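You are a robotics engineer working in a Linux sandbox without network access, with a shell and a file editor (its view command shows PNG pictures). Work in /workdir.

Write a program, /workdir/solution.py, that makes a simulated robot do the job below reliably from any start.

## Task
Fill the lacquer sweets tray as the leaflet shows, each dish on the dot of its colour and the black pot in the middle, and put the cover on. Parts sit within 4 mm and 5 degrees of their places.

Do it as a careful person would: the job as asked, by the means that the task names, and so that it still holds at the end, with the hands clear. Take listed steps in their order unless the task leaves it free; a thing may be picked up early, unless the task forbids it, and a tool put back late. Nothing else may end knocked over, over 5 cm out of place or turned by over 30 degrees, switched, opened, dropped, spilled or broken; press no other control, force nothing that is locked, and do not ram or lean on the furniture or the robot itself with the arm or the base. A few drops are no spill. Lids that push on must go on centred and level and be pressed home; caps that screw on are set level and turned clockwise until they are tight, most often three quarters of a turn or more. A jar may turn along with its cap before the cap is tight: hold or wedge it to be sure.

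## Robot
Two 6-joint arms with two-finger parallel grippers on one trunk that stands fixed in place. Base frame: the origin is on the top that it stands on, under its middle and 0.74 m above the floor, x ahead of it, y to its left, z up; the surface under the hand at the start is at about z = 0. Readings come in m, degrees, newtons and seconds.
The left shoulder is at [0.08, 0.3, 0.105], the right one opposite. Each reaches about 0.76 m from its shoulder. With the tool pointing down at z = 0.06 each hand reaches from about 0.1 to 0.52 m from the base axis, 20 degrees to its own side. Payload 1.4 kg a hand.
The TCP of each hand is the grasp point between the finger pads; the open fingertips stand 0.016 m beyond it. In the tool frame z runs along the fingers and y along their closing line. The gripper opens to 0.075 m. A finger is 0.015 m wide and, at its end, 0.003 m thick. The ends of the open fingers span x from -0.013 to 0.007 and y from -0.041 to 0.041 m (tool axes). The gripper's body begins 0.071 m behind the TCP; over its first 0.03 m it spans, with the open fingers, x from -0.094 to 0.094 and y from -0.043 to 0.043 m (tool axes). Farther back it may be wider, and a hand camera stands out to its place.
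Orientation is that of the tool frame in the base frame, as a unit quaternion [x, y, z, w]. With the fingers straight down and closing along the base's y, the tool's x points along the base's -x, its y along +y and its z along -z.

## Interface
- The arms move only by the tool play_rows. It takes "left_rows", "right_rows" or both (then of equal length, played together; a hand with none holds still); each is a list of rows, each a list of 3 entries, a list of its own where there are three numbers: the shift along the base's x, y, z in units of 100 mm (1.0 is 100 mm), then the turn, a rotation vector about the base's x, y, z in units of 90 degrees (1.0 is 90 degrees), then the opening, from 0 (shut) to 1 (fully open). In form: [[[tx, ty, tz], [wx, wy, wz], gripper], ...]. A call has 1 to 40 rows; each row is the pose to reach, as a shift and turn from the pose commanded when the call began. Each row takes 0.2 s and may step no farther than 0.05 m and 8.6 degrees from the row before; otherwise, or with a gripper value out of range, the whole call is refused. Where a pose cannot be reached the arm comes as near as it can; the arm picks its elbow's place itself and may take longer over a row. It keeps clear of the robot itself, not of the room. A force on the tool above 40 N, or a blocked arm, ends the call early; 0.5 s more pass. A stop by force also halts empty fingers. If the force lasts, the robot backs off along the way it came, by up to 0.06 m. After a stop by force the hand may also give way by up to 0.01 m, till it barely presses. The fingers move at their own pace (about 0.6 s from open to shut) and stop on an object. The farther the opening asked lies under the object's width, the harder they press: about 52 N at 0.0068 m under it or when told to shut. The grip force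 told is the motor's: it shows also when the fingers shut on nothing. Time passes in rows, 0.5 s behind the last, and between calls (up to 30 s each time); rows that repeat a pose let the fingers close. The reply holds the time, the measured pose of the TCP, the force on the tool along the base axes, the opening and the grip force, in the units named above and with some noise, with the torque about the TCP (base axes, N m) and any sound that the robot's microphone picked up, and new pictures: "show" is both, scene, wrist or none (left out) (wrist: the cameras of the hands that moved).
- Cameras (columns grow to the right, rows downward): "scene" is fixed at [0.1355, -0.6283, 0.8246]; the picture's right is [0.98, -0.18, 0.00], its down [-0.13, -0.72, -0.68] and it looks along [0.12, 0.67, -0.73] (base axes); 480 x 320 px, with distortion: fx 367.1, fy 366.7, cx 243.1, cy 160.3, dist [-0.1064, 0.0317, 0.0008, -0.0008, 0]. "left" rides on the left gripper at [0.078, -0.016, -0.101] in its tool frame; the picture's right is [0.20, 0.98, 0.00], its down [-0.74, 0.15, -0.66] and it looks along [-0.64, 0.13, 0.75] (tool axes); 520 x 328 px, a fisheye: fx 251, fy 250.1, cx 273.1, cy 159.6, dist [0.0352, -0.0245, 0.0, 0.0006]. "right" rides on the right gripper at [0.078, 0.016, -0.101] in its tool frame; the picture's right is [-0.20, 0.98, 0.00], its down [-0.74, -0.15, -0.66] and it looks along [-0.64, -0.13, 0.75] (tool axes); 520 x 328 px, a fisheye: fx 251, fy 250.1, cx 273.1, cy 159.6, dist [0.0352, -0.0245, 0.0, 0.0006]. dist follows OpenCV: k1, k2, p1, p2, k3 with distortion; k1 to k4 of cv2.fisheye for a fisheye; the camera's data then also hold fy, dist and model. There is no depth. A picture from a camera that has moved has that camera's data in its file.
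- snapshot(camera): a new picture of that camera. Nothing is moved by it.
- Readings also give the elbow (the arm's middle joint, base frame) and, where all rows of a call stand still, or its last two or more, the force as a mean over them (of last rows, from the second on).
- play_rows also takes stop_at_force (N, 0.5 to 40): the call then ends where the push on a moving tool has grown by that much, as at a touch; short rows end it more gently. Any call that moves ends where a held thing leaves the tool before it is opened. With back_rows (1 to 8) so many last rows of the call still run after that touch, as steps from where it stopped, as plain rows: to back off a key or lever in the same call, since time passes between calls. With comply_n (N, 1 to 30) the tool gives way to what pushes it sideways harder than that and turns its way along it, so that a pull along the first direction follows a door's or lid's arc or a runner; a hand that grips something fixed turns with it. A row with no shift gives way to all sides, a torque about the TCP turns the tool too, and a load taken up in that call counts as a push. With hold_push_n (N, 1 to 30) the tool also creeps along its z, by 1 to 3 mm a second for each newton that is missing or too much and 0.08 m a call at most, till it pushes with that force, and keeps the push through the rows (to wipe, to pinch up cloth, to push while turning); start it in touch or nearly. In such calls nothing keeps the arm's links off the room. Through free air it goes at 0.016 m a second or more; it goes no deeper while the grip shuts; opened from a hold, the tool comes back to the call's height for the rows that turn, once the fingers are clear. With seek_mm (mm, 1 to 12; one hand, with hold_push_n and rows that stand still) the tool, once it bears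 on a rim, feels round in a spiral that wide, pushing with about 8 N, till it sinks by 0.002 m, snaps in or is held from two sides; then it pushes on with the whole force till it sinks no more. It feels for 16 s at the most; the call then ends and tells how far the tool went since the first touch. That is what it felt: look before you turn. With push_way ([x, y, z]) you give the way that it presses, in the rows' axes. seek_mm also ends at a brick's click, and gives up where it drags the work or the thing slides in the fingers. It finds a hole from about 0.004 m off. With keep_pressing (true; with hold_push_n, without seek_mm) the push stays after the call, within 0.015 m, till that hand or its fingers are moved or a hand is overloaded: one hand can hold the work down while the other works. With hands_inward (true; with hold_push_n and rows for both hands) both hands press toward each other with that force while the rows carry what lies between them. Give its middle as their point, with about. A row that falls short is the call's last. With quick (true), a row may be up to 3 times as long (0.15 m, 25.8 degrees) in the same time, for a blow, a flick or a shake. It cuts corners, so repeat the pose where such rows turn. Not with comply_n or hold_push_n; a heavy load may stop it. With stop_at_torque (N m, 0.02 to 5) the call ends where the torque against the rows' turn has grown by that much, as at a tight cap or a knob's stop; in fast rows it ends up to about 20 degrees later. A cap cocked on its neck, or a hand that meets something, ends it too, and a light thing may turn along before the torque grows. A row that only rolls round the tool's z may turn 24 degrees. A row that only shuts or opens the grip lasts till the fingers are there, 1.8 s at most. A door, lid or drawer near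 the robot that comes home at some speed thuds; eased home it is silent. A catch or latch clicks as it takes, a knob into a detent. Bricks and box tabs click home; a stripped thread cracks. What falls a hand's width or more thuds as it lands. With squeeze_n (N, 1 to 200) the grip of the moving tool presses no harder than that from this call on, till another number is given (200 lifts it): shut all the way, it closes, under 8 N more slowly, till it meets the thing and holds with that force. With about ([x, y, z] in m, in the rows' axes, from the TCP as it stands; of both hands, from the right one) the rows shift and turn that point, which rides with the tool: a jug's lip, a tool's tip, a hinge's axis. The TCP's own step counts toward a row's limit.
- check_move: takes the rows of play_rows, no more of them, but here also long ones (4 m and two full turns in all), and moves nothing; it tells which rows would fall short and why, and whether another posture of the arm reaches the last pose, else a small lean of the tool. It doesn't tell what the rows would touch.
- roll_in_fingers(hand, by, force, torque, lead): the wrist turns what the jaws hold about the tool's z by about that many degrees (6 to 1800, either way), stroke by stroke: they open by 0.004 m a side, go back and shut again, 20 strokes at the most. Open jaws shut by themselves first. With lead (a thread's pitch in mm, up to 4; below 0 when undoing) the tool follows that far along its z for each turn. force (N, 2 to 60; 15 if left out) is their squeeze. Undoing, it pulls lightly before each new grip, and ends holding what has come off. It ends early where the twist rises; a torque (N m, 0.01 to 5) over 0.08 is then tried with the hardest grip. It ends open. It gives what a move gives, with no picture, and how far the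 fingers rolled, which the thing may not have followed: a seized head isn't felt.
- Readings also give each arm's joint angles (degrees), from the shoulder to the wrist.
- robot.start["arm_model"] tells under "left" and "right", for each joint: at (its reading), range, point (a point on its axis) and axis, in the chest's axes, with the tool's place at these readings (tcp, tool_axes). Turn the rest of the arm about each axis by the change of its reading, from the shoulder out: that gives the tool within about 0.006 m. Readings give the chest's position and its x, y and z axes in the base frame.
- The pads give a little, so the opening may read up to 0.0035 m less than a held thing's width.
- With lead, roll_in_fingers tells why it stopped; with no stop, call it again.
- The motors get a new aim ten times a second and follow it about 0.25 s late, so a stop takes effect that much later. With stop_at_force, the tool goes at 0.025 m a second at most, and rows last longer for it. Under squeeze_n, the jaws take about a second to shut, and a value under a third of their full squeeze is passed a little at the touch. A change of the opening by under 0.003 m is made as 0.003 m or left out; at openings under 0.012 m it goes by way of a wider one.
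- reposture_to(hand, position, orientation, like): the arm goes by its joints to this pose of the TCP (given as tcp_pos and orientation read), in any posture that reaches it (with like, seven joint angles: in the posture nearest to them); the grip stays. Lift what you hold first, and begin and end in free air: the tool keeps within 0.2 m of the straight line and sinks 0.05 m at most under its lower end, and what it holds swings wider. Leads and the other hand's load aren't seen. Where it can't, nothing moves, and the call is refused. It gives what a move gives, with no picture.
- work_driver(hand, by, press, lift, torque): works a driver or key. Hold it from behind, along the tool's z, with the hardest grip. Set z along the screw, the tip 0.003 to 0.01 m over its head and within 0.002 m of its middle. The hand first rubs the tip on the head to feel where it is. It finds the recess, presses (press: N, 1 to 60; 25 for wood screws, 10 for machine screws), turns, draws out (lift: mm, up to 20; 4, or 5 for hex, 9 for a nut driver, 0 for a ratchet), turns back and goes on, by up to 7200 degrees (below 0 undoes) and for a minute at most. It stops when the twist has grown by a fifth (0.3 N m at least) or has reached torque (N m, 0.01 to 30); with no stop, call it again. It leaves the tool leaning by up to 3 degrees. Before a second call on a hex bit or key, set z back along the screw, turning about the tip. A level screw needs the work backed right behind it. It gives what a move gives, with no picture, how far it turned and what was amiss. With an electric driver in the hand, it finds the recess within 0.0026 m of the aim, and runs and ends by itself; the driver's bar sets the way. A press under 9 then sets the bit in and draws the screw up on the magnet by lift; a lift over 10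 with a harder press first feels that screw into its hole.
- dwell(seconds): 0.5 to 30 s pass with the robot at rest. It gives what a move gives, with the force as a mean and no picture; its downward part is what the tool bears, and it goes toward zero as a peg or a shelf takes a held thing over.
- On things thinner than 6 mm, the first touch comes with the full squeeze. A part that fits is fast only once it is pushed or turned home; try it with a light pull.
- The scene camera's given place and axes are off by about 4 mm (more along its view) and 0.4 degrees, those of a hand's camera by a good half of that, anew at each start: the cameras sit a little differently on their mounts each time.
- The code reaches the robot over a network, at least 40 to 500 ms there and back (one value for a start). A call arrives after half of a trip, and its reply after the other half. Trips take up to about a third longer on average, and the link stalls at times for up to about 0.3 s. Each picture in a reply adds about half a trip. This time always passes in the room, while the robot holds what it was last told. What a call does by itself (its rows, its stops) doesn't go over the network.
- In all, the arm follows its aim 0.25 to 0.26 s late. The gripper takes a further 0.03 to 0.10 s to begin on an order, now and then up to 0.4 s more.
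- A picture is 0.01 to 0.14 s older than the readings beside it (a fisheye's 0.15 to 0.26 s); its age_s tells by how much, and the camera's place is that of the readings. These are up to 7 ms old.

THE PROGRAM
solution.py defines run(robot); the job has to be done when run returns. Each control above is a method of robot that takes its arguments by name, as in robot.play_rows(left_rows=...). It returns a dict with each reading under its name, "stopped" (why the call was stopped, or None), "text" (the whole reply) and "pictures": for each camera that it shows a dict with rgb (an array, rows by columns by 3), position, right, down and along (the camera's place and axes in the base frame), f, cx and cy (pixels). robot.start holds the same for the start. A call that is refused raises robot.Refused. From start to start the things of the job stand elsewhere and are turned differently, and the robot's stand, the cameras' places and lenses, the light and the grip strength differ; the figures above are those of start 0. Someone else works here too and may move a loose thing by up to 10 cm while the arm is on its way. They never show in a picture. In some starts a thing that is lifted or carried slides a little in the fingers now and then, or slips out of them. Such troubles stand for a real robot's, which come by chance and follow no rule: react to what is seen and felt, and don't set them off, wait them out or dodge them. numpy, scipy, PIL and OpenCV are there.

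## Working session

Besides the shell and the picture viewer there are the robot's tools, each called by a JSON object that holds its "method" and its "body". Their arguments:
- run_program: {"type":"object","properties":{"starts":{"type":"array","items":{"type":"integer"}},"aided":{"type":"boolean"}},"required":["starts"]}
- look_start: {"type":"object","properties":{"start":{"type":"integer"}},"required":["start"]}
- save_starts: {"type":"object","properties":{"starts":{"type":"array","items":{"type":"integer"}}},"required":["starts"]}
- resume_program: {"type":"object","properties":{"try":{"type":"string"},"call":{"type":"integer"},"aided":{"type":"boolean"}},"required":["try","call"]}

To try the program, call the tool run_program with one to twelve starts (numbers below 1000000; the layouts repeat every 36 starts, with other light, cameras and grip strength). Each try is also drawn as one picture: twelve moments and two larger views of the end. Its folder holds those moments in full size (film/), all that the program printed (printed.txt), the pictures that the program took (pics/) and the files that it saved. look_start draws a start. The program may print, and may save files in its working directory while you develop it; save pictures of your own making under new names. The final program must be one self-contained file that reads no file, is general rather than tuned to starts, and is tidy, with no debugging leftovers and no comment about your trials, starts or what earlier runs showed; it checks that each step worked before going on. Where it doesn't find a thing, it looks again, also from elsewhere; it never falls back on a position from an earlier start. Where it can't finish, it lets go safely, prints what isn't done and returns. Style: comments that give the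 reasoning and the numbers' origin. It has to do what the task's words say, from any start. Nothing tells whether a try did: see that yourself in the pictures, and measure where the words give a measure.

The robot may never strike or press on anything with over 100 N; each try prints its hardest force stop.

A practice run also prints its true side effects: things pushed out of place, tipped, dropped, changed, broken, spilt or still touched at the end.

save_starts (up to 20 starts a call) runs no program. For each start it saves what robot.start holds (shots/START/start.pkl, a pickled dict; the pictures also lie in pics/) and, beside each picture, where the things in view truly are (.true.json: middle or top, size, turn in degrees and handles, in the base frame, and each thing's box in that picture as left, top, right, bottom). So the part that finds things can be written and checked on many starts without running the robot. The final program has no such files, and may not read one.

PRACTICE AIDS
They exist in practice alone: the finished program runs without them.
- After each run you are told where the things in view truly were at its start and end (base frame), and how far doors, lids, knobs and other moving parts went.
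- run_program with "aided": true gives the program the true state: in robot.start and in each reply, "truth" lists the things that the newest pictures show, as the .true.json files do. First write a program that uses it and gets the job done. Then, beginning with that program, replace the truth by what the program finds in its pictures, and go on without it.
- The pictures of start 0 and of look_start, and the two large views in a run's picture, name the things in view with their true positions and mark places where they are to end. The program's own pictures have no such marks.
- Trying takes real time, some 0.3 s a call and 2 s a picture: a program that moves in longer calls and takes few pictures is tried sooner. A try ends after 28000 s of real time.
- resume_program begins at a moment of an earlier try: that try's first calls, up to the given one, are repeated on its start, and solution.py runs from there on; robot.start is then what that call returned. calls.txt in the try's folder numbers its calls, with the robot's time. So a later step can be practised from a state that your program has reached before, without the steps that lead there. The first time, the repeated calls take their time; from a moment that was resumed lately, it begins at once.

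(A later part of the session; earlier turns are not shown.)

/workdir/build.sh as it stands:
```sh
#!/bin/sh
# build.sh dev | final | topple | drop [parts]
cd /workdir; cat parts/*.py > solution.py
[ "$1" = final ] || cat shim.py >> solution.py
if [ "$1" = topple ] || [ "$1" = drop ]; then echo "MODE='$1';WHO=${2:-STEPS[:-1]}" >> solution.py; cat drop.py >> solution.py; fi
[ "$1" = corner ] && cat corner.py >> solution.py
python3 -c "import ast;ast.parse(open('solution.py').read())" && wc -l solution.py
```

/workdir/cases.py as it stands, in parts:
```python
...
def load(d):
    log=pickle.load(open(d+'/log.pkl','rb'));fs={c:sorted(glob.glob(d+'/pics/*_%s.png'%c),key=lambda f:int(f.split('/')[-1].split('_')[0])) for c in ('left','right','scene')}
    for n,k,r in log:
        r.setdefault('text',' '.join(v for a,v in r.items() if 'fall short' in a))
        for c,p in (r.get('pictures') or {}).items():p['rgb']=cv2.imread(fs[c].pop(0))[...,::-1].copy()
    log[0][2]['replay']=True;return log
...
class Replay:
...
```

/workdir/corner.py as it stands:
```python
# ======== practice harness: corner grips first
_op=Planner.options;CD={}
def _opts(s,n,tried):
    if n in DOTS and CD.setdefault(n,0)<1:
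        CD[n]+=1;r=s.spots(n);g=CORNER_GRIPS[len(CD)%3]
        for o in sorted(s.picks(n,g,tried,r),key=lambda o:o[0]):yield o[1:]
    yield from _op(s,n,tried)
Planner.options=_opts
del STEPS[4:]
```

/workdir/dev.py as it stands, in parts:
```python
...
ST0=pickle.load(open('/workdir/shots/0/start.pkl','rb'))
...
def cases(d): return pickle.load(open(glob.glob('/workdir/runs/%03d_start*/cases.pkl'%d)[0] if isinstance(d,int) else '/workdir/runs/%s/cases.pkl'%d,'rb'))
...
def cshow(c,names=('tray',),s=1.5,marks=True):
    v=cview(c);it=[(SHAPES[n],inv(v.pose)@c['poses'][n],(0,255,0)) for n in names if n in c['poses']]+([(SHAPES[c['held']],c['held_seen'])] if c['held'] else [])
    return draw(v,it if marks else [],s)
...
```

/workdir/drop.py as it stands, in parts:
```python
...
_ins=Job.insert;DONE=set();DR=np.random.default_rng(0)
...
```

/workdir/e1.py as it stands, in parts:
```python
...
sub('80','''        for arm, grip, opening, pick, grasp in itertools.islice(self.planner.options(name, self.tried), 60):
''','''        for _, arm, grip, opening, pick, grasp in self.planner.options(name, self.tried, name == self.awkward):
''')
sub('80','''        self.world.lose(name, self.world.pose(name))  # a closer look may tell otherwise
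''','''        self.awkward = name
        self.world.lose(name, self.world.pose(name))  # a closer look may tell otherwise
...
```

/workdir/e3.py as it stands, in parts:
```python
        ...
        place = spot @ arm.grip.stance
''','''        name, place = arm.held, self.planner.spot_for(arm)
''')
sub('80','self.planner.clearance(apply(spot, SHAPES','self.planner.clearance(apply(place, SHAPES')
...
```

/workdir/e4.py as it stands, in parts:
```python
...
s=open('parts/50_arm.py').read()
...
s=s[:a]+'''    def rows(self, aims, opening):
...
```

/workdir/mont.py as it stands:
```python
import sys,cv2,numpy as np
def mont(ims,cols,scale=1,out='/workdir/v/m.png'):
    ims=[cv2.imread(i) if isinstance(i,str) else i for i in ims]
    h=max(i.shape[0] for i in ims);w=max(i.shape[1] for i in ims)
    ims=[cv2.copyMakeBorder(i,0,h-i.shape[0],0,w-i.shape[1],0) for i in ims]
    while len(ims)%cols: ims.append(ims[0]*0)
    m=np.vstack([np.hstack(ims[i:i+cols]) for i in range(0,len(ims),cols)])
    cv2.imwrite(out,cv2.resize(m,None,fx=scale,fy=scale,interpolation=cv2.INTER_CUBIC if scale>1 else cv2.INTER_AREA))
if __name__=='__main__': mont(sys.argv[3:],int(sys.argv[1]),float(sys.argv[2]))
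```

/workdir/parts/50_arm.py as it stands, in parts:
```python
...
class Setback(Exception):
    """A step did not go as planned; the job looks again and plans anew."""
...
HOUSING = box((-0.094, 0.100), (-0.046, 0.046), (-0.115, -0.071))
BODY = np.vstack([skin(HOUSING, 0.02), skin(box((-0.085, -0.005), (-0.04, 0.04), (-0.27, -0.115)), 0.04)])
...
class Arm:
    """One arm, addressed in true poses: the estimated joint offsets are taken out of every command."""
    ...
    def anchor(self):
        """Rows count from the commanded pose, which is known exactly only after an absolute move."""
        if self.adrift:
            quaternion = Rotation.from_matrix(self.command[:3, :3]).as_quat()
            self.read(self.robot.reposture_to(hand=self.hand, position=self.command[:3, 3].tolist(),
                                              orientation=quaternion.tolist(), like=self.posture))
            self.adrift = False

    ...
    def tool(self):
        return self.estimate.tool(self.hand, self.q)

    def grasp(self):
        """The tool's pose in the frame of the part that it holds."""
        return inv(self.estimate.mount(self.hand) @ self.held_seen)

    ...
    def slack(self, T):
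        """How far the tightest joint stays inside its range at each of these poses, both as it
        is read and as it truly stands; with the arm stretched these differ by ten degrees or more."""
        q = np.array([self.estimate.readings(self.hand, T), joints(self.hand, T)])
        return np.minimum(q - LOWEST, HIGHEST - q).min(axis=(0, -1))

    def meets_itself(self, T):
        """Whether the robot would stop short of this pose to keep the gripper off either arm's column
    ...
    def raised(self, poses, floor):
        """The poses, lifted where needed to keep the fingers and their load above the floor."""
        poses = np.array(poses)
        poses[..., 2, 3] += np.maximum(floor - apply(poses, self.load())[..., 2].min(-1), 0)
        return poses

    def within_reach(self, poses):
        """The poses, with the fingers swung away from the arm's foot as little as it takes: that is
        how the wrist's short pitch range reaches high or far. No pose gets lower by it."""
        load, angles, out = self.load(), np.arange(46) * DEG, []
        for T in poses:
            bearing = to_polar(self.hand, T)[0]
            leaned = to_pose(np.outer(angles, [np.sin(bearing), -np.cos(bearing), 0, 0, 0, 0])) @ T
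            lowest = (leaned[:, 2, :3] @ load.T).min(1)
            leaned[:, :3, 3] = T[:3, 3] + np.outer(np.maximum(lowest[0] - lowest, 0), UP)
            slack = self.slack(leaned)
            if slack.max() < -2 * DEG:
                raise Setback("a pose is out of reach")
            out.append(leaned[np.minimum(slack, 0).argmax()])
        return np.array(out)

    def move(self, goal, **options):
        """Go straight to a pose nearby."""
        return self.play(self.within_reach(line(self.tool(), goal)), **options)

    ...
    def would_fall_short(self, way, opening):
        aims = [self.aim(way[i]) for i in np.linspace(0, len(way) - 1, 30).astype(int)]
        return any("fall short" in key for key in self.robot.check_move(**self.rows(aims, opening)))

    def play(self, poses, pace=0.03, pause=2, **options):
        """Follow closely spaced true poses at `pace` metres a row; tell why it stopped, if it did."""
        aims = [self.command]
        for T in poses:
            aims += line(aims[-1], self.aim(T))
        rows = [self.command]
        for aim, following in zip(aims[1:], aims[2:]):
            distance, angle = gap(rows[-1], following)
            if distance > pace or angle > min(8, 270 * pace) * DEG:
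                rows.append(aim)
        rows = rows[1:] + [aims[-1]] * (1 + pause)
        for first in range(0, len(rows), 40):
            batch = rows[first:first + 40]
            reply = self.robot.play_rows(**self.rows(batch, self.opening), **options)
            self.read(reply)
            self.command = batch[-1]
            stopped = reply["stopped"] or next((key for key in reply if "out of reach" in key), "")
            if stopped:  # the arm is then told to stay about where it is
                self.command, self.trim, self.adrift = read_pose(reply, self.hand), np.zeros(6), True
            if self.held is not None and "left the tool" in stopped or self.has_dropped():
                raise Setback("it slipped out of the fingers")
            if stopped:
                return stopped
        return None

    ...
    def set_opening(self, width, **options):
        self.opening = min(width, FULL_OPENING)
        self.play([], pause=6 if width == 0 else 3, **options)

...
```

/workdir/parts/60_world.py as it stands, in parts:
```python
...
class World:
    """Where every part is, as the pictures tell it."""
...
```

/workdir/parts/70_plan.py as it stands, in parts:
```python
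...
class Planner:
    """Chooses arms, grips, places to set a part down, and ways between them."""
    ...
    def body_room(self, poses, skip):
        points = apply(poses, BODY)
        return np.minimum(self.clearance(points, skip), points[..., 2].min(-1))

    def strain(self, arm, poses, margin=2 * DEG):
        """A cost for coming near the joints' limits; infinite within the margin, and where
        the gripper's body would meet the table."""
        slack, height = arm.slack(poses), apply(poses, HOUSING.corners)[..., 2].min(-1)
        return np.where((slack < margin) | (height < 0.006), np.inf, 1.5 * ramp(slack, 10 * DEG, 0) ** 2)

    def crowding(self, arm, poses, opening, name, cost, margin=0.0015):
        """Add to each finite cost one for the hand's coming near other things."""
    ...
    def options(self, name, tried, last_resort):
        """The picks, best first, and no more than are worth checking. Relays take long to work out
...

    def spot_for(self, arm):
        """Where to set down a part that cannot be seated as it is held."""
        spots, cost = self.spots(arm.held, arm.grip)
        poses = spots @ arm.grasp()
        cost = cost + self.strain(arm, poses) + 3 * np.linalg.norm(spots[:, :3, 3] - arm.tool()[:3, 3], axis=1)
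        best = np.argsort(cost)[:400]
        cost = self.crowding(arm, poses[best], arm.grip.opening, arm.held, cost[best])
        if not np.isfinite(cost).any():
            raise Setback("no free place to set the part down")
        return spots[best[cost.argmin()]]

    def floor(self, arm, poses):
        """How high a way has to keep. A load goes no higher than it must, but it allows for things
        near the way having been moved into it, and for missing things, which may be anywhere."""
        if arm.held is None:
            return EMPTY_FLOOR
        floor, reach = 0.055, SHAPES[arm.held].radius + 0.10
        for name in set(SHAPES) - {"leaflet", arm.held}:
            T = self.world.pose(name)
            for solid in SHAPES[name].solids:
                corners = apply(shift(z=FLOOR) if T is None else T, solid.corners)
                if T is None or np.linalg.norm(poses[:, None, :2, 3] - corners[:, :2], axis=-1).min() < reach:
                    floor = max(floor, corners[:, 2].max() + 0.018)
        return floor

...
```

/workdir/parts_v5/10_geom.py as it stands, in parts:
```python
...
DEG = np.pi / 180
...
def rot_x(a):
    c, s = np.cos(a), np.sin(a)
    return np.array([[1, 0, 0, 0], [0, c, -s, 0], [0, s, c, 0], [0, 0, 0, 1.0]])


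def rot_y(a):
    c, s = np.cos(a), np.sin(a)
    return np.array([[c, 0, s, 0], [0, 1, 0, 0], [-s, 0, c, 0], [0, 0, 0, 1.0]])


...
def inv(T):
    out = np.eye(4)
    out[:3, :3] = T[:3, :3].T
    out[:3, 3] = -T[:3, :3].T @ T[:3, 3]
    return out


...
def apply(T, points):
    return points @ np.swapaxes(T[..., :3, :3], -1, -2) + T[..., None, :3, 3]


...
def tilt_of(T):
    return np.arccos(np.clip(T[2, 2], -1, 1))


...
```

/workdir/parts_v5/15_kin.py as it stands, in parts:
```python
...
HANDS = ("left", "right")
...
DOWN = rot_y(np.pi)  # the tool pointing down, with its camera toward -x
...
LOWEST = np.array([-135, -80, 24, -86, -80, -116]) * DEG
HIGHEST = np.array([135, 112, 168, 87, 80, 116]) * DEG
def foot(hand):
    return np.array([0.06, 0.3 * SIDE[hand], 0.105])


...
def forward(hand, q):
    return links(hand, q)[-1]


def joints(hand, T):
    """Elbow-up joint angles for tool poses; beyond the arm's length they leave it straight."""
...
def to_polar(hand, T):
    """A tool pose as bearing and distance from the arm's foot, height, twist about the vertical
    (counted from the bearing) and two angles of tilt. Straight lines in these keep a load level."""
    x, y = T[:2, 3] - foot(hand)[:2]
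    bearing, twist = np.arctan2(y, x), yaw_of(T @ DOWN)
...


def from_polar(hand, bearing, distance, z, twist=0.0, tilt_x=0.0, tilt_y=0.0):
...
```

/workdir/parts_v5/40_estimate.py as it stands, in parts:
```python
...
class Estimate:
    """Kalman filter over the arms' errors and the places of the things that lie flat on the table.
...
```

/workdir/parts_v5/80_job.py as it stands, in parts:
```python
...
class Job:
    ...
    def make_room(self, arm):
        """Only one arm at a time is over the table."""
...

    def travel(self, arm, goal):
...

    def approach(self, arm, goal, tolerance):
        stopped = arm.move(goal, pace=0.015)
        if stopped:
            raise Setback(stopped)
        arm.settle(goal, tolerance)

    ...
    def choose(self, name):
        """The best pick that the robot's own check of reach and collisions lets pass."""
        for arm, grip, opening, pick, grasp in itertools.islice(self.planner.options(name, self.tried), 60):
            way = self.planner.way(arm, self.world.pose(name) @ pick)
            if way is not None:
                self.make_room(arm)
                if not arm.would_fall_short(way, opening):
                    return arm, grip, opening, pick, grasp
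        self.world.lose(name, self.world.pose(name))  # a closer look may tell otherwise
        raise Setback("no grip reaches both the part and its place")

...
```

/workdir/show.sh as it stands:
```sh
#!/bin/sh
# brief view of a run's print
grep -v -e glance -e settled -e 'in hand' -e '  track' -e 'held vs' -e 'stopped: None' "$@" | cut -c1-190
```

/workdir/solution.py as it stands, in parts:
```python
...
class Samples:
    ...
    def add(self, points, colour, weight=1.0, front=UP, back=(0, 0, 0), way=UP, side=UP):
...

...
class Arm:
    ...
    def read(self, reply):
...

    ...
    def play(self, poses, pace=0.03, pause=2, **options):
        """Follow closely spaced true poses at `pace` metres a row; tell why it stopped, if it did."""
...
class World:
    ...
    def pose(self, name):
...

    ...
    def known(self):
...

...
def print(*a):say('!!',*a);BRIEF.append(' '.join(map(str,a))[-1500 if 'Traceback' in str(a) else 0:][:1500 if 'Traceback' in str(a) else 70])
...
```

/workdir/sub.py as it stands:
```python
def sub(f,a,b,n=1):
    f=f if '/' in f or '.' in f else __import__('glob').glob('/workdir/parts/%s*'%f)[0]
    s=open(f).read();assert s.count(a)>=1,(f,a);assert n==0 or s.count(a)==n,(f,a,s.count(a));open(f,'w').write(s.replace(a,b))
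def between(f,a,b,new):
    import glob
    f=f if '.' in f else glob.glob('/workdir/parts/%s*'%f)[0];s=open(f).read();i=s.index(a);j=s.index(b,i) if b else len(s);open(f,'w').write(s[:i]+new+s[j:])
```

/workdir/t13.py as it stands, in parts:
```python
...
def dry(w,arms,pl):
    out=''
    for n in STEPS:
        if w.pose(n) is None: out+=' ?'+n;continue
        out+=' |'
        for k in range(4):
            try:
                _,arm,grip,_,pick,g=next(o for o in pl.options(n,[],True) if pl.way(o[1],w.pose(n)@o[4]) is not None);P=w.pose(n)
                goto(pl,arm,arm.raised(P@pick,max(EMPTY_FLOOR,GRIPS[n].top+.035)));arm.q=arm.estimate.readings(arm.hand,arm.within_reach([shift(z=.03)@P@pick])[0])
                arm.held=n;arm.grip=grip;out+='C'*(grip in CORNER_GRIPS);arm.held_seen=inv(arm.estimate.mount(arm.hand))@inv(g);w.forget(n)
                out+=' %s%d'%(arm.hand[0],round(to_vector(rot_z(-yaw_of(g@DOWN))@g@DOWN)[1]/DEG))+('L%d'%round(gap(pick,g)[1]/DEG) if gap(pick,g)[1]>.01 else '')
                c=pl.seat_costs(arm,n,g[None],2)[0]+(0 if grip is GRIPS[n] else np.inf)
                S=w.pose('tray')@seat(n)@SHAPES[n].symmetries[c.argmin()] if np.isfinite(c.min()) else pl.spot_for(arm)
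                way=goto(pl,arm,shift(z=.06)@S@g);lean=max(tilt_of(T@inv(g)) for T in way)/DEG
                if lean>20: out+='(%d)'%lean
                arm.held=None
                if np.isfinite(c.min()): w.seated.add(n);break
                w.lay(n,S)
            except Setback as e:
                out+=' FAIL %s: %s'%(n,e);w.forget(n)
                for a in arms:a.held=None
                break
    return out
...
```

```bash
cd /workdir && cat > stuck.py <<'EOF'
# stuck.py run:limit ... -> stores the state at each failed way (first of a series)
import sys,pickle
from cases import *
OUT=[]
for d in sys.argv[1:]:
    d,_,lim=d.partition(':');log=load(d)[:int(lim or 9999)];G={};exec(open(d+'/solution.py').read(),G);seen=set()
    way=G['Planner'].way
    def state(arm,goal,kind):
        J=G['JOB'];w=J.world;i=len(G['REC'].log)-1
        if i in seen:return
        seen.add(i);n=arm.held
        OUT.append(dict(run=d,i=i,kind=kind,hand=arm.hand,q=arm.q.copy(),x=J.estimate.x.copy(),mounts=J.estimate.mounts,homes=J.estimate.homes,goal=goal,held=n,held_seen=arm.held_seen,width=arm.width,opening=arm.opening,
          poses={n:w.pose(n) for n in w.known()},seated=set(w.seated),flat=set(w.flat),posture=arm.posture))
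    def w2(s,arm,goal):
        r=way(s,arm,goal)
        if r is None:state(arm,goal,'none')
        w2.last=goal
        return r
    G['Planner'].way=w2;play=G['Arm'].play
    def p2(s,poses,*a,**k):
        r=play(s,poses,*a,**k)
        if r and 'out of reach' in r:state(s,poses[-1],'reach')
        return r
    G['Arm'].play=p2
    try:
        with contextlib.redirect_stdout(io.StringIO()):G['run'](Replay(log,lambda i:0))
    except Done:pass
    print(d,len(OUT))
pickle.dump(OUT,open('/tmp/stuck_%s.pkl'%sys.argv[1].split('/')[1].split(':')[0],'wb'))
EOF
(python3 stuck.py runs/024_start31:49 runs/024_start33:127 & python3 stuck.py runs/024_start32:48 runs/024_start13:280; wait); ./show.sh runs/024_start13/diag.txt | sed -n '/^268/,$p' | head -12 | cut -c1-200; ./show.sh runs/024_start31/diag.txt | grep -v 'out of reach' | sed -n 8,40p | cut -c1-170
```

```text
runs/024_start31 2
runs/024_start33 5
runs/024_start32 1
runs/024_start13 2
268   528 ## forced drop pot
268   528 !! pot: dropped on purpose
271   539    find pot True sup 1.00 amt  98 match 0.93 [-73.9 -64.0  64.8][362.4 104.6  21.0]
271   539 ## located pot tilt 91 [334.6 107.9  20.6] TRUE 90 [337.0 108.0  25.0]
272   539 == pick pot left tilt 0 lean 0 open 75  dev [  0.0] at [362.4 104.6  21.0] ptilt 91 q [-40.3  19.1 100.0  59.6   0.7  56.6]
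281   558 == set down pot
289   574 !! pot: no clear way
289   574 !! pot: no clear way
289   574 !! pot: no clear way
289   574 !! pot: no clear way
289   574 !! pot: no clear way
289   574 !! pot: no clear way
 66   123    check right 0.075 row 1: the arm would meet the robot's body; short by 0.009 m and 0.0 degrees; another posture of the arm reaches the last pose)
 67   123    check right 0.075 row 1: the arm would meet the robot's body; short by 0.009 m and 0.0 degrees; another posture of the arm reaches the last pose)
 68   123    check right 0.075 row 1: the arm would meet the robot's body; short by 0.009 m and 0.0 degrees; another posture of the arm reaches the last pose)
 69   123    check right 0.075 row 1: the arm would meet the robot's body; short by 0.009 m and 0.0 degrees; another posture of the arm reaches the last pose)
 70   123    check right 0.066 row 1: the arm would meet the robot's body; short by 0.009 m and 0.0 degrees; another posture of the arm reaches the last pose)
 71   123    check right 0.075 row 1: the arm would meet the robot's body; short by 0.009 m and 0.0 degrees; another posture of the arm reaches the last pose)
 72   123    check right 0.075 row 1: the arm would meet the robot's body; short by 0.009 m and 0.0 degrees; another posture of the arm reaches the last pose)
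 73   123    check right 0.066 row 1: the arm would meet the robot's body; short by 0.009 m and 0.0 degrees; another posture of the arm reaches the last pose)
 74   123    check right 0.075 row 1: the arm would meet the robot's body; short by 0.009 m and 0.0 degrees; another posture of the arm reaches the last pose)
 75   123    check right 0.075 row 1: the arm would meet the robot's body; short by 0.009 m and 0.0 degrees; another posture of the arm reaches the last pose)
 76   123    check right 0.066 row 1: the arm would meet the robot's body; short by 0.009 m and 0.0 degrees; another posture of the arm reaches the last pose)
 77   123    check right 0.075 row 1: the arm would meet the robot's body; short by 0.009 m and 0.0 degrees; another posture of the arm reaches the last pose)
 78   123    check right 0.075 row 1: the arm would meet the robot's body; short by 0.009 m and 0.0 degrees; another posture of the arm reaches the last pose)
 79   123    check right 0.075 row 1: the arm would meet the robot's body; short by 0.009 m and 0.0 degrees; another posture of the arm reaches the last pose)
 80   123    check right 0.075 row 1: the arm would meet the robot's body; short by 0.009 m and 0.0 degrees; another posture of the arm reaches the last pose)
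 81   123    check right 0.075 row 1: the arm would meet the robot's body; short by 0.009 m and 0.0 degrees; another posture of the arm reaches the last pose)
 82   123    check right 0.066 row 1: the arm would meet the robot's body; short by 0.009 m and 0.0 degrees; another posture of the arm reaches the last pose)
 83   123    check right 0.075 row 1: the arm would meet the robot's body; short by 0.009 m and 0.0 degrees; another posture of the arm reaches the last pose)
 84   123    check right 0.075 row 1: the arm would meet the robot's body; short by 0.009 m and 0.0 degrees; another posture of the arm reaches the last pose)
 85   123    check right 0.075 row 1: the arm would meet the robot's body; short by 0.009 m and 0.0 degrees; another posture of the arm reaches the last pose)
 86   123    check right 0.075 row 1: the arm would meet the robot's body; short by 0.009 m and 0.0 degrees; another posture of the arm reaches the last pose)
 87   123    check right 0.075 row 1: the arm would meet the robot's body; short by 0.009 m and 0.0 degrees; another posture of the arm reaches the last pose)
 88   123    check right 0.066 row 1: the arm would meet the robot's body; short by 0.009 m and 0.0 degrees; another posture of the arm reaches the last pose)
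 89   123    check right 0.066 row 1: the arm would meet the robot's body; short by 0.009 m and 0.0 degrees; another posture of the arm reaches the last pose)
 90   123    check right 0.075 row 1: the arm would meet the robot's body; short by 0.009 m and 0.0 degrees; another posture of the arm reaches the last pose)
 91   123    check right 0.075 row 1: the arm would meet the robot's body; short by 0.009 m and 0.0 degrees; another posture of the arm reaches the last pose)
 92   123    check right 0.075 row 1: the arm would meet the robot's body; short by 0.009 m and 0.0 degrees; another posture of the arm reaches the last pose)
 93   123    check right 0.075 row 1: the arm would meet the robot's body; short by 0.009 m and 0.0 degrees; another posture of the arm reaches the last pose)
 94   123    check right 0.075 row 1: the arm would meet the robot's body; short by 0.009 m and 0.0 degrees; another posture of the arm reaches the last pose)
 95   123    check right 0.075 row 1: the arm would meet the robot's body; short by 0.009 m and 0.0 degrees; another posture of the arm reaches the last pose)
 96   123    check right 0.075 row 1: the arm would meet the robot's body; short by 0.009 m and 0.0 degrees; another posture of the arm reaches the last pose)
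 97   123    check right 0.075 row 1: the arm would meet the robot's body; short by 0.009 m and 0.0 degrees; another posture of the arm reaches the last pose)
 98   123    check right 0.075 row 1: the arm would meet the robot's body; short by 0.009 m and 0.0 degrees; another posture of the arm reaches the last pose)
```

```bash
cd /workdir && cat >> dev.py <<'EOF'
class Fake:
    def __init__(s,st):s.start=st
    def check_move(s,**k):return {'text':''}
def restore(c):
    est=Estimate(ST0);est.x=c['x'].copy();est.mounts=c['mounts'];est.homes=c['homes'];w=World(est);arms=[Arm(Fake(ST0),h,est) for h in HANDS];arm=arms[c['hand']=='right']
    for n,T in c['poses'].items():
        if n in c['seated']:w.seated.add(n)
        elif n in c['flat']:w.flat.add(n)
        else:w.askew[n]=T
    arm.q,arm.held,arm.held_seen,arm.width,arm.opening=c['q'],c['held'],c['held_seen'],c['width'],c['opening']
    return w,arm,Planner(w,arms)
def stucks():return [c for f in sorted(glob.glob('/tmp/stuck_*.pkl')) for c in pickle.load(open(f,'rb'))]
EOF
cat > t65.py <<'EOF'
exec(open('dev.py').read())
np.set_printoptions(precision=0)
for c in stucks():
    w,arm,pl=restore(c);S=arm.tool();g=c['goal'];pol=lambda T:to_polar(arm.hand,T)*[1/DEG,1e3,1e3,1/DEG,1/DEG,1/DEG]
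    print(c['run'],c['i'],c['kind'],c['hand'],c['held'],'\n  q',arm.q/DEG,'true',joints(arm.hand,S)/DEG,'polar',pol(S),'\n  goal q',joints(arm.hand,g)/DEG,pol(g),'self',arm.meets_itself(S))
    a,b=to_polar(arm.hand,S),to_polar(arm.hand,g);ac=np.array([from_polar(arm.hand,*(a+s*(b-a))) for s in np.linspace(0,1,9)]);ac=arm.raised(ac,pl.floor(arm,ac))
    print('  across slack',arm.slack(ac)/DEG,'room',pl.body_room(ac,None)*1e3,'\n  raised q',joints(arm.hand,ac[0])/DEG)
EOF
python3 t65.py
```

```text
runs/024_start31 47 reach right None 
  q [  33.    8.  132.   71.   63.   34.] true [  31.    9.  131.   69.   66.   32.] polar [-12. 207.  92.  31. -69.  -0.] 
  goal q [-28.  -7. 106.  82.   0.  -0.] [-28. 193. 150.   0.  -0.  -0.] self False
  across slack [ 1.  4.  5.  6.  7.  8.  9.  7.  5.] room [  36.   47.   58.   68.   77.   85.   91.  106.  121.] 
  raised q [  31.    2.  123.   84.   66.   32.]
runs/024_start31 48 reach right None 
  q [  33.    8.  131.   73.   63.   34.] true [  32.    8.  131.   71.   66.   32.] polar [-12. 206.  97.  31. -69.   0.] 
  goal q [-28. -19. 115.  84.  -0.   0.] [-28. 140. 150.  -0.   0.  -0.] self False
  across slack [ 0.  2.  3.  4.  4.  5.  6.  5.  3.] room [  36.   47.   58.   68.   77.   85.   91.  107.  121.] 
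  raised q [  32.    2.  123.   85.   66.   32.]
runs/024_start33 64 none right yellow 
  q [ 45. -13. 129.  64. -16. -78.] true [ 48. -17. 131.  62. -14. -72.] polar [ 48. 197.  68.  72.   0. -15.] 
  goal q [-23.  21. 133.  79. -56. -63.] [ 25. 159.  52. -15.  70.  -6.] self False
  across slack [ 11.   6.   1.  -3.  -6.  -8.  -9.  -9. -10.] room [ 98.  89.  85.  87.  81.  75.  63.  48.  27.] 
  raised q [ 48. -18. 119.  74. -14. -72.]
runs/024_start33 125 none left None 
  q [  21.   28.  131.   77.   71.   57.] true [  20.   28.  130.   78.   71.   57.] polar [-26. 203.  62.  30. -80.   1.] 
  goal q [-34. -16. 113.  83.   0.   0.] [-34. 153. 150.   0.   0.  -0.] self False
  across slack [-15.  -5.  -2.   1.   3.   4.   6.   6.   4.] room [  38.   36.   49.   61.   72.   82.   89.  101.  121.] 
  raised q [  20.   12.  123.  102.   71.   57.]
runs/024_start33 126 none left None 
  q [  21.   28.  131.   77.   71.   57.] true [  20.   28.  130.   78.   71.   57.] polar [-26. 203.  62.  30. -80.   1.] 
  goal q [-8. 23. 96. 46.  1.  3.] [ -8. 388.  36.  -3.   0. -15.] self False
  across slack [-15.   2.  11.  15.  17.  17.  18.  19.  21.] room [  38.   57.   78.  100.  118.  130.  134.  125.  116.] 
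  raised q [  20.   12.  123.  102.   71.   57.]
runs/024_start32 47 none right None 
  q [  82.    9.  129.   74.   52.   43.] true [  79.    9.  129.   73.   54.   36.] polar [ 38. 182.  78.  21. -60.   1.] 
  goal q [ 20. -17. 113.  84.   0.   0.] [ 20. 150. 150.   0.   0.  -0.] self False
  across slack [-5. -2. -0.  2.  3.  5.  6.  5.  3.] room [  21.   49.   66.   75.   82.   88.   92.  105.  121.] 
  raised q [  79.    1.  119.   91.   54.   36.]
runs/024_start13 45 none right yellow 
  q [  1.  21.  96.  69.   2.   2.] true [-0. 21. 96. 68. -0.  6.] polar [  1. 294.  59.  -7.  -0.   5.] 
  goal q [  32.   15.  130.   65.   55.   32.] [ -7. 197.  51.  23. -60.   3.] self False
  across slack [-0. -1. -1. -0. -0. -0. -0. -2. -4.] room [ 115.  121.  125.  125.  117.  101.   84.   66.   49.] 
  raised q [-0. 19. 79. 87. -0.  6.]
```

```bash
cd /workdir && cat > e4.py <<'EOF'
from sub import *
sub('50','''            bearing = to_polar(self.hand, T)[0]
''','''            bearing = joints(self.hand, T)[0]
''')
sub('50','''    def move(self, goal, **options):
''','''    def unfold(self):
        """Get out of a tight corner, joint by joint, to where the hand is high and free.
        The wrist comes last, so that the hand rises before it turns."""
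        q, share = joints(self.hand, self.tool()), np.linspace(0, 1, 60)[1:, None]
        free = np.r_[q[0], np.array([0, 85, 75, 0, 0]) * DEG]
        self.play([forward(self.hand, step) for step in q + share ** [1, 1, 1, 1, 3, 3] * (free - q)])

    def move(self, goal, **options):
''')
sub('80','''        if stopped:
            raise Setback(stopped)
        arm.anchor()
''','''        if stopped:
            arm.unfold()
            raise Setback(stopped)
        arm.anchor()
''')
sub('80','''    def approach(self''','''    def can_go(self, arm, goal, opening):
        """Whether there is a way that the robot's own check of reach and collisions lets pass."""
        way = self.planner.way(arm, goal)
        if way is None:
            return False
        self.make_room(arm)
        return not arm.would_fall_short(way, opening)

    def approach(self''')
between('80','        """The best pick that the robot','        self.awkward = name','''        for _, arm, grip, opening, pick, grasp in self.planner.options(name, self.tried, name == self.awkward):
            if self.can_go(arm, self.world.pose(name) @ pick, opening):
                return arm, grip, opening, pick, grasp
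''')
sub('80','''        name, place = arm.held, self.planner.spot_for(arm)
''','''        name, places = arm.held, self.planner.spots_for(arm)
        place = next((place for place in places if self.can_go(arm, place @ arm.grasp(), arm.opening)), None)
        if place is None:
            arm.unfold()
            raise Setback("no free place to set the part down")
''')
between('70','    def spot_for(','    def floor(','''    def spots_for(self, arm):
        """Where to set down a part that cannot be seated as it is held: the best places first,
        each clearly apart from those before it."""
        spots, cost = self.spots(arm.held, arm.grip)
        poses = spots @ arm.grasp()
        cost = cost + self.strain(arm, poses) + 3 * np.linalg.norm(spots[:, :3, 3] - arm.tool()[:3, 3], axis=1)
        for _ in range(8):  # crowding takes long to work out, so it is done batch by batch
            batch = np.argsort(cost)[:200]
            total = self.crowding(arm, poses[batch], arm.grip.opening, arm.held, cost[batch])
            cost[batch[np.isinf(total)]] = np.inf
            if np.isfinite(total).any():
                best = spots[batch[total.argmin()]]
                yield best
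                cost[np.linalg.norm(spots[:, :3, 3] - best[:3, 3], axis=1) < 0.06] = np.inf

''')
sub('t13.py','pl.spot_for(arm)','next(pl.spots_for(arm))')
EOF
python3 e4.py && cat > t66.py <<'EOF'
exec(open('dev.py').read())
np.set_printoptions(precision=0)
for c in stucks():
    w,arm,pl=restore(c);print(c['run'],c['i'],c['kind'],pl.way(arm,c['goal']) is not None)
rng=np.random.default_rng(0);arm.held=None;arm.opening=.075;arm.estimate.x[:36]=0;R=[]
class P:
    def __call__(s,p):s.p=np.array(p)
arm.play=P();w.flat.clear();w.askew.clear();w.seated.clear()
while len(R)<400:
    q=rng.uniform(LOWEST,HIGHEST);q[0]=0;T=forward(arm.hand,q);low=apply(T,arm.load())[:,2].min()
    if not(.0<low<.09) or tilt_of(T@DOWN)>75*DEG or to_polar(arm.hand,T)[1]<.14 or abs(to_polar(arm.hand,T)[0])>1 or apply(T,BODY)[:,2].min()<.01 or arm.meets_itself(T):continue
    arm.q=q;arm.unfold();p=np.r_[[T],arm.play.p];z=apply(p,arm.load())[...,2].min(-1);zb=apply(p,BODY)[...,2].min(-1);k=np.argmax(z>z[0]+.04)
    R.append((1e3*(z.min()-z[0]),1e3*(zb.min()-zb[0]),1e3*np.linalg.norm(p[k,:2,3]-T[:2,3]),1e3*z[-1],1e3*np.linalg.norm(apply(p,BODY)[...,:2]-foot(arm.hand)[:2],axis=-1).max(),pl.way(arm,from_polar(arm.hand,0,.3,.15)) is not None,tilt_of(T@DOWN)/DEG,*q/DEG))
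R=np.array(R);print(np.percentile(R[:,:5],[0,5,50,95,100],axis=0),R[:,5].mean());print(R[R[:,5]==0][:12,6:]);print(R[np.argsort(R[:,0])[:5]])
EOF
python3 t66.py
```

```text
runs/024_start31 47 reach True
runs/024_start31 48 reach True
runs/024_start33 64 none True
runs/024_start33 125 none True
runs/024_start33 126 none True
runs/024_start32 47 none True
runs/024_start13 45 none True
[[ -0.  -0.   1. 192. 367.]
 [  0.   0.   2. 192. 367.]
 [  0.   0.  24. 192. 432.]
 [  0.   0.  62. 192. 669.]
 [  0.   0. 118. 192. 743.]] 1.0
[]
[[  -0.    0.   20.  192.  422.    1.   73.    0.   -4.  148.  -37.   -8.   18.]
 [   0.    0.   29.  192.  378.    1.   54.    0.  -24.  157.   13.  -46. -106.]
 [   0.    0.   20.  192.  399.    1.   22.    0.   22.  107.   65.  -17.   86.]
 [   0.    0.   38.  192.  368.    1.   61.    0.  -23.  165.   13.   57.  -33.]
 [   0.    0.   45.  192.  678.    1.   59.    0.   61.   43.   21.  -26.   88.]]
```

```bash
cd /workdir && cat > e5.py <<'EOF'
from sub import *
between('drop.py',"        spots,_=s.planner","        back=arm.tool()","""        spots,_=s.planner.spots(n,arm.grip);spots=spots[::3];g=arm.grasp();ang=DR.choice([85,95]) if n!='pot' else 70
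        P=arm.raised(np.concatenate([spots@R@g for R in (rot_x(ang*DEG),rot_x(-ang*DEG),rot_y(ang*DEG),rot_y(-ang*DEG))]),.012)
        P[:,2,3]+=np.maximum(.02-apply(P,HOUSING.corners)[...,2].min(-1),0)
        c=s.planner.strain(arm,P,5*DEG)+DR.uniform(0,1,len(P))+10*P[:,2,3];P=P[np.argsort(c)[:100]];c=s.planner.crowding(arm,P,.075,n,np.sort(c)[:100])
        goal=next((P[k] for k in np.argsort(c)[:8] if np.isfinite(c[k]) and s.can_go(arm,P[k],0)),None)
        if goal is None:return _ins(s,arm,turn,first)
        s.travel(arm,goal);T=arm.tool()@inv(g);arm.set_opening(.075)
""")
EOF
python3 e5.py && ./build.sh topple "['yellow','orange','white','pot']"
```

```text
2047 solution.py
```

{"method": "run_program", "body": {"starts": [31,32,33,13,30], "aided": true}}

```text
start 31: the program ran to its end; ended at 873 s after 503 calls; force stops 0; side effects: none; picture: runs/025_start31/film.png
truly, at the start (base frame, m): lacquer sweets tray middle [0.232, -0.083, 0.012], turned 161.0 degrees; red sweets dish middle [0.383, 0.159, 0.018], turned -48.0 degrees; yellow sweets dish middle [0.279, -0.378, 0.018], turned -138.0 degrees; green sweets dish middle [0.362, 0.347, 0.018], turned 104.0 degrees; orange sweets dish middle [0.531, -0.049, 0.018], turned -110.0 degrees; blue sweets dish middle [0.218, -0.533, 0.018], turned 106.0 degrees; white sweets dish middle [0.19, 0.151, 0.018], turned -36.0 degrees; melon seed pot middle [0.592, 0.176, 0.028], turned 156.0 degrees; lacquer cover middle [0.48, -0.388, 0.045], turned -81.0 degrees; leaflet middle [0.729, -0.102, 0.133], turned -89.0 degrees
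truly, at the end (base frame, m): lacquer sweets tray middle [0.231, -0.083, 0.012], turned 161.0 degrees; red sweets dish middle [0.211, -0.138, 0.026], turned 161.0 degrees; yellow sweets dish middle [0.269, -0.128, 0.026], turned -140.0 degrees; green sweets dish middle [0.288, -0.072, 0.026], turned -79.0 degrees; orange sweets dish middle [0.25, -0.029, 0.026], turned -19.0 degrees; blue sweets dish middle [0.192, -0.039, 0.026], turned 40.0 degrees; white sweets dish middle [0.174, -0.094, 0.026], turned 101.0 degrees; melon seed pot middle [0.383, 0.413, 0.025], turned -158.0 degrees; lacquer cover middle [0.23, -0.083, 0.053], turned -19.0 degrees
## white ok 0
## blue ok 0
pot: dropped on purpose
## pot lost
## pot FAILED 90
## cover ok 0
Not in place: pot
cpu 75 real 1232

start 32: the program ran to its end; ended at 824 s after 419 calls; force stops 0; side effects: none; picture: runs/025_start32/film.png
truly, at the start (base frame, m): lacquer sweets tray middle [0.2, -0.02, 0.012], turned 90.0 degrees; red sweets dish middle [0.492, 0.017, 0.018], turned -96.0 degrees; yellow sweets dish middle [0.234, -0.212, 0.018], turned -39.0 degrees; green sweets dish middle [0.523, 0.237, 0.018], turned 1.0 degrees; orange sweets dish middle [0.243, 0.247, 0.018], turned 84.0 degrees; blue sweets dish middle [0.212, -0.388, 0.018], turned -33.0 degrees; white sweets dish middle [0.38, 0.251, 0.018], turned 38.0 degrees; melon seed pot middle [0.379, 0.119, 0.028], turned -52.0 degrees; lacquer cover middle [0.461, -0.279, 0.045], turned 106.0 degrees; leaflet middle [0.715, 0.006, 0.133], turned -87.0 degrees
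truly, at the end (base frame, m): lacquer sweets tray middle [0.2, -0.02, 0.012], turned 90.0 degrees; red sweets dish middle [0.141, -0.02, 0.026], turned 91.0 degrees; yellow sweets dish middle [0.445, 0.498, 0.027], turned 37.0 degrees; green sweets dish middle [0.229, -0.07, 0.026], turned -149.0 degrees; orange sweets dish middle [0.257, -0.019, 0.026], turned -90.0 degrees; blue sweets dish middle [0.228, 0.031, 0.026], turned -29.0 degrees; white sweets dish middle [0.169, 0.03, 0.026], turned 31.0 degrees; melon seed pot middle [0.199, -0.02, 0.036], turned 150.0 degrees; lacquer cover middle [0.198, -0.021, 0.053], turned 150.0 degrees
pot: dropped on purpose
pot: the fingers did not close on the part
pot: the pot is no longer there
pot: the pot has moved
## pot ok 0
## cover ok 0
Not in place: yellow
cpu 70 real 1165

start 33: the program ran to its end; ended at 756 s after 438 calls; force stops 0; side effects: none; picture: runs/025_start33/film.png
truly, at the start (base frame, m): lacquer sweets tray middle [0.41, -0.008, 0.012], turned -174.0 degrees; red sweets dish middle [0.165, 0.195, 0.018], turned 54.0 degrees; yellow sweets dish middle [0.204, -0.195, 0.018], turned 3.0 degrees; green sweets dish middle [0.445, 0.245, 0.018], turned -11.0 degrees; orange sweets dish middle [0.295, 0.202, 0.018], turned -94.0 degrees; blue sweets dish middle [0.259, -0.422, 0.018], turned -151.0 degrees; white sweets dish middle [0.169, -0.01, 0.018], turned -41.0 degrees; melon seed pot middle [0.481, 0.354, 0.028], turned 7.0 degrees; lacquer cover middle [0.46, -0.271, 0.045], turned -99.0 degrees; leaflet middle [0.743, 0.066, 0.133], turned -97.0 degrees
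truly, at the end (base frame, m): lacquer sweets tray middle [0.41, -0.008, 0.012], turned -174.0 degrees; red sweets dish middle [0.416, -0.066, 0.026], turned -174.0 degrees; yellow sweets dish middle [0.463, -0.032, 0.026], turned -114.0 degrees; green sweets dish middle [0.456, 0.025, 0.026], turned -54.0 degrees; orange sweets dish middle [0.403, 0.049, 0.026], turned 6.0 degrees; blue sweets dish middle [0.356, 0.014, 0.026], turned 66.0 degrees; white sweets dish middle [0.362, -0.042, 0.026], turned 126.0 degrees; melon seed pot middle [0.216, 0.116, 0.028], turned -39.0 degrees; lacquer cover middle [0.41, -0.009, 0.053], turned -54.0 degrees
looking round: no clear way
looking round: no clear way
looking round: no clear way
## pot lost
## pot FAILED 0
## cover ok 0
Not in place: pot
cpu 71 real 1060

start 13: the program ran to its end; ended at 860 s after 444 calls; force stops 0; side effects: none; picture: runs/025_start13/film.png
truly, at the start (base frame, m): lacquer sweets tray middle [0.36, -0.1, 0.012], turned -90.0 degrees; red sweets dish middle [0.129, 0.086, 0.018], turned -91.0 degrees; yellow sweets dish middle [0.355, -0.289, 0.018], turned 174.0 degrees; green sweets dish middle [0.349, 0.298, 0.018], turned -131.0 degrees; orange sweets dish middle [0.17, -0.06, 0.018], turned -53.0 degrees; blue sweets dish middle [0.203, -0.503, 0.018], turned 141.0 degrees; white sweets dish middle [0.22, 0.259, 0.018], turned -35.0 degrees; melon seed pot middle [0.333, 0.103, 0.028], turned -141.0 degrees; lacquer cover middle [0.422, -0.441, 0.045], turned -179.0 degrees; leaflet middle [0.734, -0.086, 0.133], turned -80.0 degrees
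truly, at the end (base frame, m): lacquer sweets tray middle [0.36, -0.1, 0.012], turned -90.0 degrees; red sweets dish middle [0.418, -0.101, 0.026], turned -90.0 degrees; yellow sweets dish middle [0.388, -0.05, 0.026], turned -30.0 degrees; green sweets dish middle [0.331, -0.049, 0.026], turned 30.0 degrees; orange sweets dish middle [0.301, -0.101, 0.026], turned 90.0 degrees; blue sweets dish middle [0.33, -0.15, 0.026], turned 149.0 degrees; white sweets dish middle [0.388, -0.151, 0.026], turned -150.0 degrees; melon seed pot middle [0.359, -0.1, 0.036], turned -30.0 degrees; lacquer cover middle [0.359, -0.101, 0.053], turned -150.0 degrees
white: dropped on purpose
## white ok 0
## blue ok 0
pot: dropped on purpose
## pot ok 0
## cover ok 0
The tray is filled and covered.
cpu 62 real 1175

start 30: the program ran to its end; ended at 944 s after 452 calls; force stops 0; side effects: none; picture: runs/025_start30/film.png
truly, at the start (base frame, m): lacquer sweets tray middle [0.36, -0.003, 0.012], turned -89.0 degrees; red sweets dish middle [0.347, 0.189, 0.018], turned -42.0 degrees; yellow sweets dish middle [0.175, -0.174, 0.018], turned -158.0 degrees; green sweets dish middle [0.54, 0.181, 0.018], turned 121.0 degrees; orange sweets dish middle [0.357, 0.322, 0.018], turned -22.0 degrees; blue sweets dish middle [0.211, -0.402, 0.018], turned -17.0 degrees; white sweets dish middle [0.225, 0.208, 0.018], turned -111.0 degrees; melon seed pot middle [0.537, -0.026, 0.028], turned -173.0 degrees; lacquer cover middle [0.44, -0.352, 0.045], turned 109.0 degrees; leaflet middle [0.72, -0.139, 0.133], turned -89.0 degrees
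truly, at the end (base frame, m): lacquer sweets tray middle [0.36, -0.004, 0.012], turned -89.0 degrees; red sweets dish middle [0.419, -0.002, 0.026], turned -89.0 degrees; yellow sweets dish middle [0.389, 0.047, 0.026], turned -29.0 degrees; green sweets dish middle [0.331, 0.047, 0.026], turned 31.0 degrees; orange sweets dish middle [0.301, -0.004, 0.026], turned 91.0 degrees; blue sweets dish middle [0.332, -0.056, 0.026], turned 151.0 degrees; white sweets dish middle [0.389, -0.054, 0.026], turned -149.0 degrees; melon seed pot middle [0.36, -0.004, 0.036], turned 31.0 degrees; lacquer cover middle [0.36, -0.004, 0.053], turned -150.0 degrees
## white ok 0
## blue ok 0
pot: dropped on purpose
pot: it slipped out of the fingers
## pot ok 0
## cover ok 0
The tray is filled and covered.
cpu 65 real 1312
```

```bash
cd /workdir && grep -h '## located' runs/025_*/diag.txt | cut -c11-110 | awk '{print $3,$5,$(NF-3)}' | tr '\n' ';'; echo; f() { ./show.sh runs/025_start$1/diag.txt | sed -n "/forced drop $2/,/## $2 [oF]/p" | grep -v -e 'flat fit' -e 'stopped in row' | cut -c1-175 | head -${3:-30}; }; echo == 31; f 31 pot; echo == 32; f 32 yellow; f 32 pot; echo == 33; f 33 pot
```

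```text
yellow 0 0;yellow 0 0;red 0 0;orange 0 0;white 0 0;white 0 0;pot 91 90;yellow 0 0;orange 0 0;orange 0 0;orange 0 0;white 0 0;pot 91 90;pot 93 90;yellow 89 90;yellow 91 90;orange 179 180;white 0 0;orange 0 0;pot 0 90;pot 91 90;orange 0 0;white 0 0;pot 90 90;
== 31
436   762 ## forced drop pot
436   762 !! pot: dropped on purpose
438   766    find pot True NONE 
440   769    find pot True NONE 
442   772    find pot True NONE 
444   774    find pot True NONE 
446   778    find pot True NONE 
476   822 survey red[210.1 -140.1] yellow[267.3 -129.2] green[286.4 -74.2] orange[248.4 -30.2] blue[191.2 -41.1] white[172.1 -96.0] pot MISSING cover[478.6 -388.7] tray[229.3 
476   822 !! ## pot lost
476   822 !! ## pot FAILED 90
== 32
 48   113 ## forced drop yellow
 48   113 !! yellow: dropped on purpose
 52   127    find yellow True NONE 
 54   130    find orange False sup 0.72 amt  76 match 0.74 [ -1.0  -0.2  50.3][355.2 162.3  -4.1]
 54   130    RELAID orange [ -0.9   0.5 -33.3][-72.6 -117.5  -4.1]
 54   130    find yellow True NONE 
 56   134    find yellow True NONE 
 58   138    RELAID pot [ -1.3  -0.5   3.3][-11.8  19.4   0.7]
 58   138    find yellow True NONE 
 60   142    find yellow True NONE 
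 60   142 !! ## yellow lost
 60   142 !! ## yellow FAILED 90
319   619 ## forced drop pot
319   619 !! pot: dropped on purpose
321   623    find pot True NONE 
323   626    find pot True sup 0.71 amt  46 match 0.47 [  0.3   2.2  14.1][456.8 -106.3 -29.3]
323   626 ## located pot tilt 0 [441.4 -89.8  28.0] TRUE 90 [437.0 -86.0  25.0]
325   633 == pick pot right tilt 0 lean 0 open 70  dev [  0.0] at [441.4 -89.8   0.0] ptilt 0 q [ 34.0  35.8  73.2  71.0  -0.0 -102.0]
333   651 !! pot: the fingers did not close on the part
335   653 == pick pot right tilt 0 lean 0 open 70  dev [  0.0] at [443.9 -94.9   0.0] ptilt 0 q [ 23.2  41.9  63.0  75.1   0.0  68.2]
337   662    find pot True NONE 
337   662 !! pot: the pot is no longer there
339   667    find pot True sup 0.93 amt  86 match 0.92 [ 14.8 -95.7  61.1][454.8 -66.4  21.3]
339   667 ## located pot tilt 91 [436.3 -87.3  20.9] TRUE 90 [435.0 -86.0  25.0]
340   667 == pick pot right tilt 0 lean 0 open 75  dev [  0.0] at [454.8 -66.4  21.3] ptilt 91 q [ 35.0  33.9  78.4  66.8   0.7 -103.5]
342   675 !! pot: the pot has moved
343   675 == pick pot right tilt 5 lean 0 open 75  dev [  0.0] at [455.6 -66.4  23.3] ptilt 89 q [ 30.7  39.4  68.0  76.5  -7.7 -108.3]
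354   696 == set down pot
365   718 == pick pot right tilt 5 lean 0 open 70  dev [  0.0] at [463.3 -50.1   0.0] ptilt 0 q [ 25.4  44.4  59.8  74.6  -4.9 104.0]
377   741 == insert pot
392   766 ** inspect pot seated TRUE [  0.0   1.0   0.5] yaw 0 tilt 0
392   766 !! ## pot ok 0
== 33
338   586 ## forced drop pot
338   586 !! pot: dropped on purpose
341   592    find pot True NONE 
343   594    find pot True NONE 
345   597    find pot True NONE 
347   600    find pot True NONE 
349   603    find pot True NONE 
379   645 survey red[412.9 -66.5] yellow[459.9 -32.1] green[453.7  25.7] orange[400.5  49.3] blue[353.5  14.9] white[359.7 -42.9] pot[238.8 100.8] cover[458.4 -274.1] tray[406
379   645 ## located pot tilt 90 [210.8 100.5  25.6] TRUE 90 [214.0 101.0  25.0]
381   654 == pick pot left tilt 0 lean 0 open 75  dev [  0.0] at [238.8 100.8  25.5] ptilt 90 q [-57.8   5.6 115.7  59.2  -0.0  31.6]
390   670 == set down pot
400   683 == pick pot left tilt 10 lean 0 open 70  dev [  0.0] at [213.0 117.6   0.0] ptilt 0 q [-66.3  -5.5 128.1  58.0 -10.0  86.6]
404   693    find pot True sup 0.50 amt  43 match 0.55 [147.2 -20.3  91.3][ 46.5 299.2  32.2]
404   693    RELAID pot [ 79.2 -95.4  51.5][167.3 183.4  32.2]
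404   693 !! pot: the pot has moved
404   693 !! pot: no grip reaches both the part and its place
405   699 !! looking round: no clear way
406   700 !! looking round: no clear way
407   702 !! looking round: no clear way
408   703 !! looking round: no clear way
409   704 !! looking round: no clear way
409   704 !! ## pot lost
409   704 !! ## pot FAILED 0
```

```bash
cd /workdir && (python3 cases.py runs/025_start31:478 runs/025_start32:345 & python3 cases.py runs/025_start33:410; wait); grep -E '^40[0-4] ' runs/025_start33/diag.txt | cut -c1-170; cat > t67.py <<'EOF'
exec(open('dev.py').read())
ims=[]
for d,ks in (('025_start31',(438,440,442)),('025_start32',(321,323,337)),('025_start33',(341,402,404))):
    C=cases(d)
    for k in ks:
        im=cshow(C[k],('pot',),1.0);cv2.putText(im,'%s %d'%(d[-2:],k),(5,20),0,.6,(255,255,255),2);ims.append(im)
    print(d,[(k,C[k]['truth']['melon seed pot' if 0 else 'pot']['centre']) for k in ks])
cv2.imwrite('/tmp/m.png',np.vstack([np.hstack(ims[i:i+3]) for i in (0,3,6)]))
EOF
python3 t67.py
```

```text
runs/025_start33 116 404 410
runs/025_start31 135 475 478
runs/025_start32 102 342 345
400   683 == pick pot left tilt 10 lean 0 open 70  dev [  0.0] at [213.0 117.6   0.0] ptilt 0 q [-66.3  -5.5 128.1  58.0 -10.0  86.6]
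402   691    track pot sup 0.83 amt  41 match 0.28 [  0.2   0.2  -5.7][ -2.7  -3.1   3.0]
404   693    track pot NONE 
404   693    find pot True sup 0.50 amt  43 match 0.55 [147.2 -20.3  91.3][ 46.5 299.2  32.2]
404   693    RELAID pot [ 79.2 -95.4  51.5][167.3 183.4  32.2]
404   693 !! pot: the pot has moved
404   693 !! pot: no grip reaches both the part and its place
025_start31 [(438, [0.383, 0.413, 0.025]), (440, [0.383, 0.413, 0.025]), (442, [0.383, 0.413, 0.025])]
025_start32 [(321, [0.437, -0.086, 0.025]), (323, [0.437, -0.086, 0.025]), (337, [0.435, -0.086, 0.025])]
025_start33 [(341, [0.214, 0.101, 0.025]), (402, [0.216, 0.116, 0.028]), (404, [0.216, 0.116, 0.028])]
```

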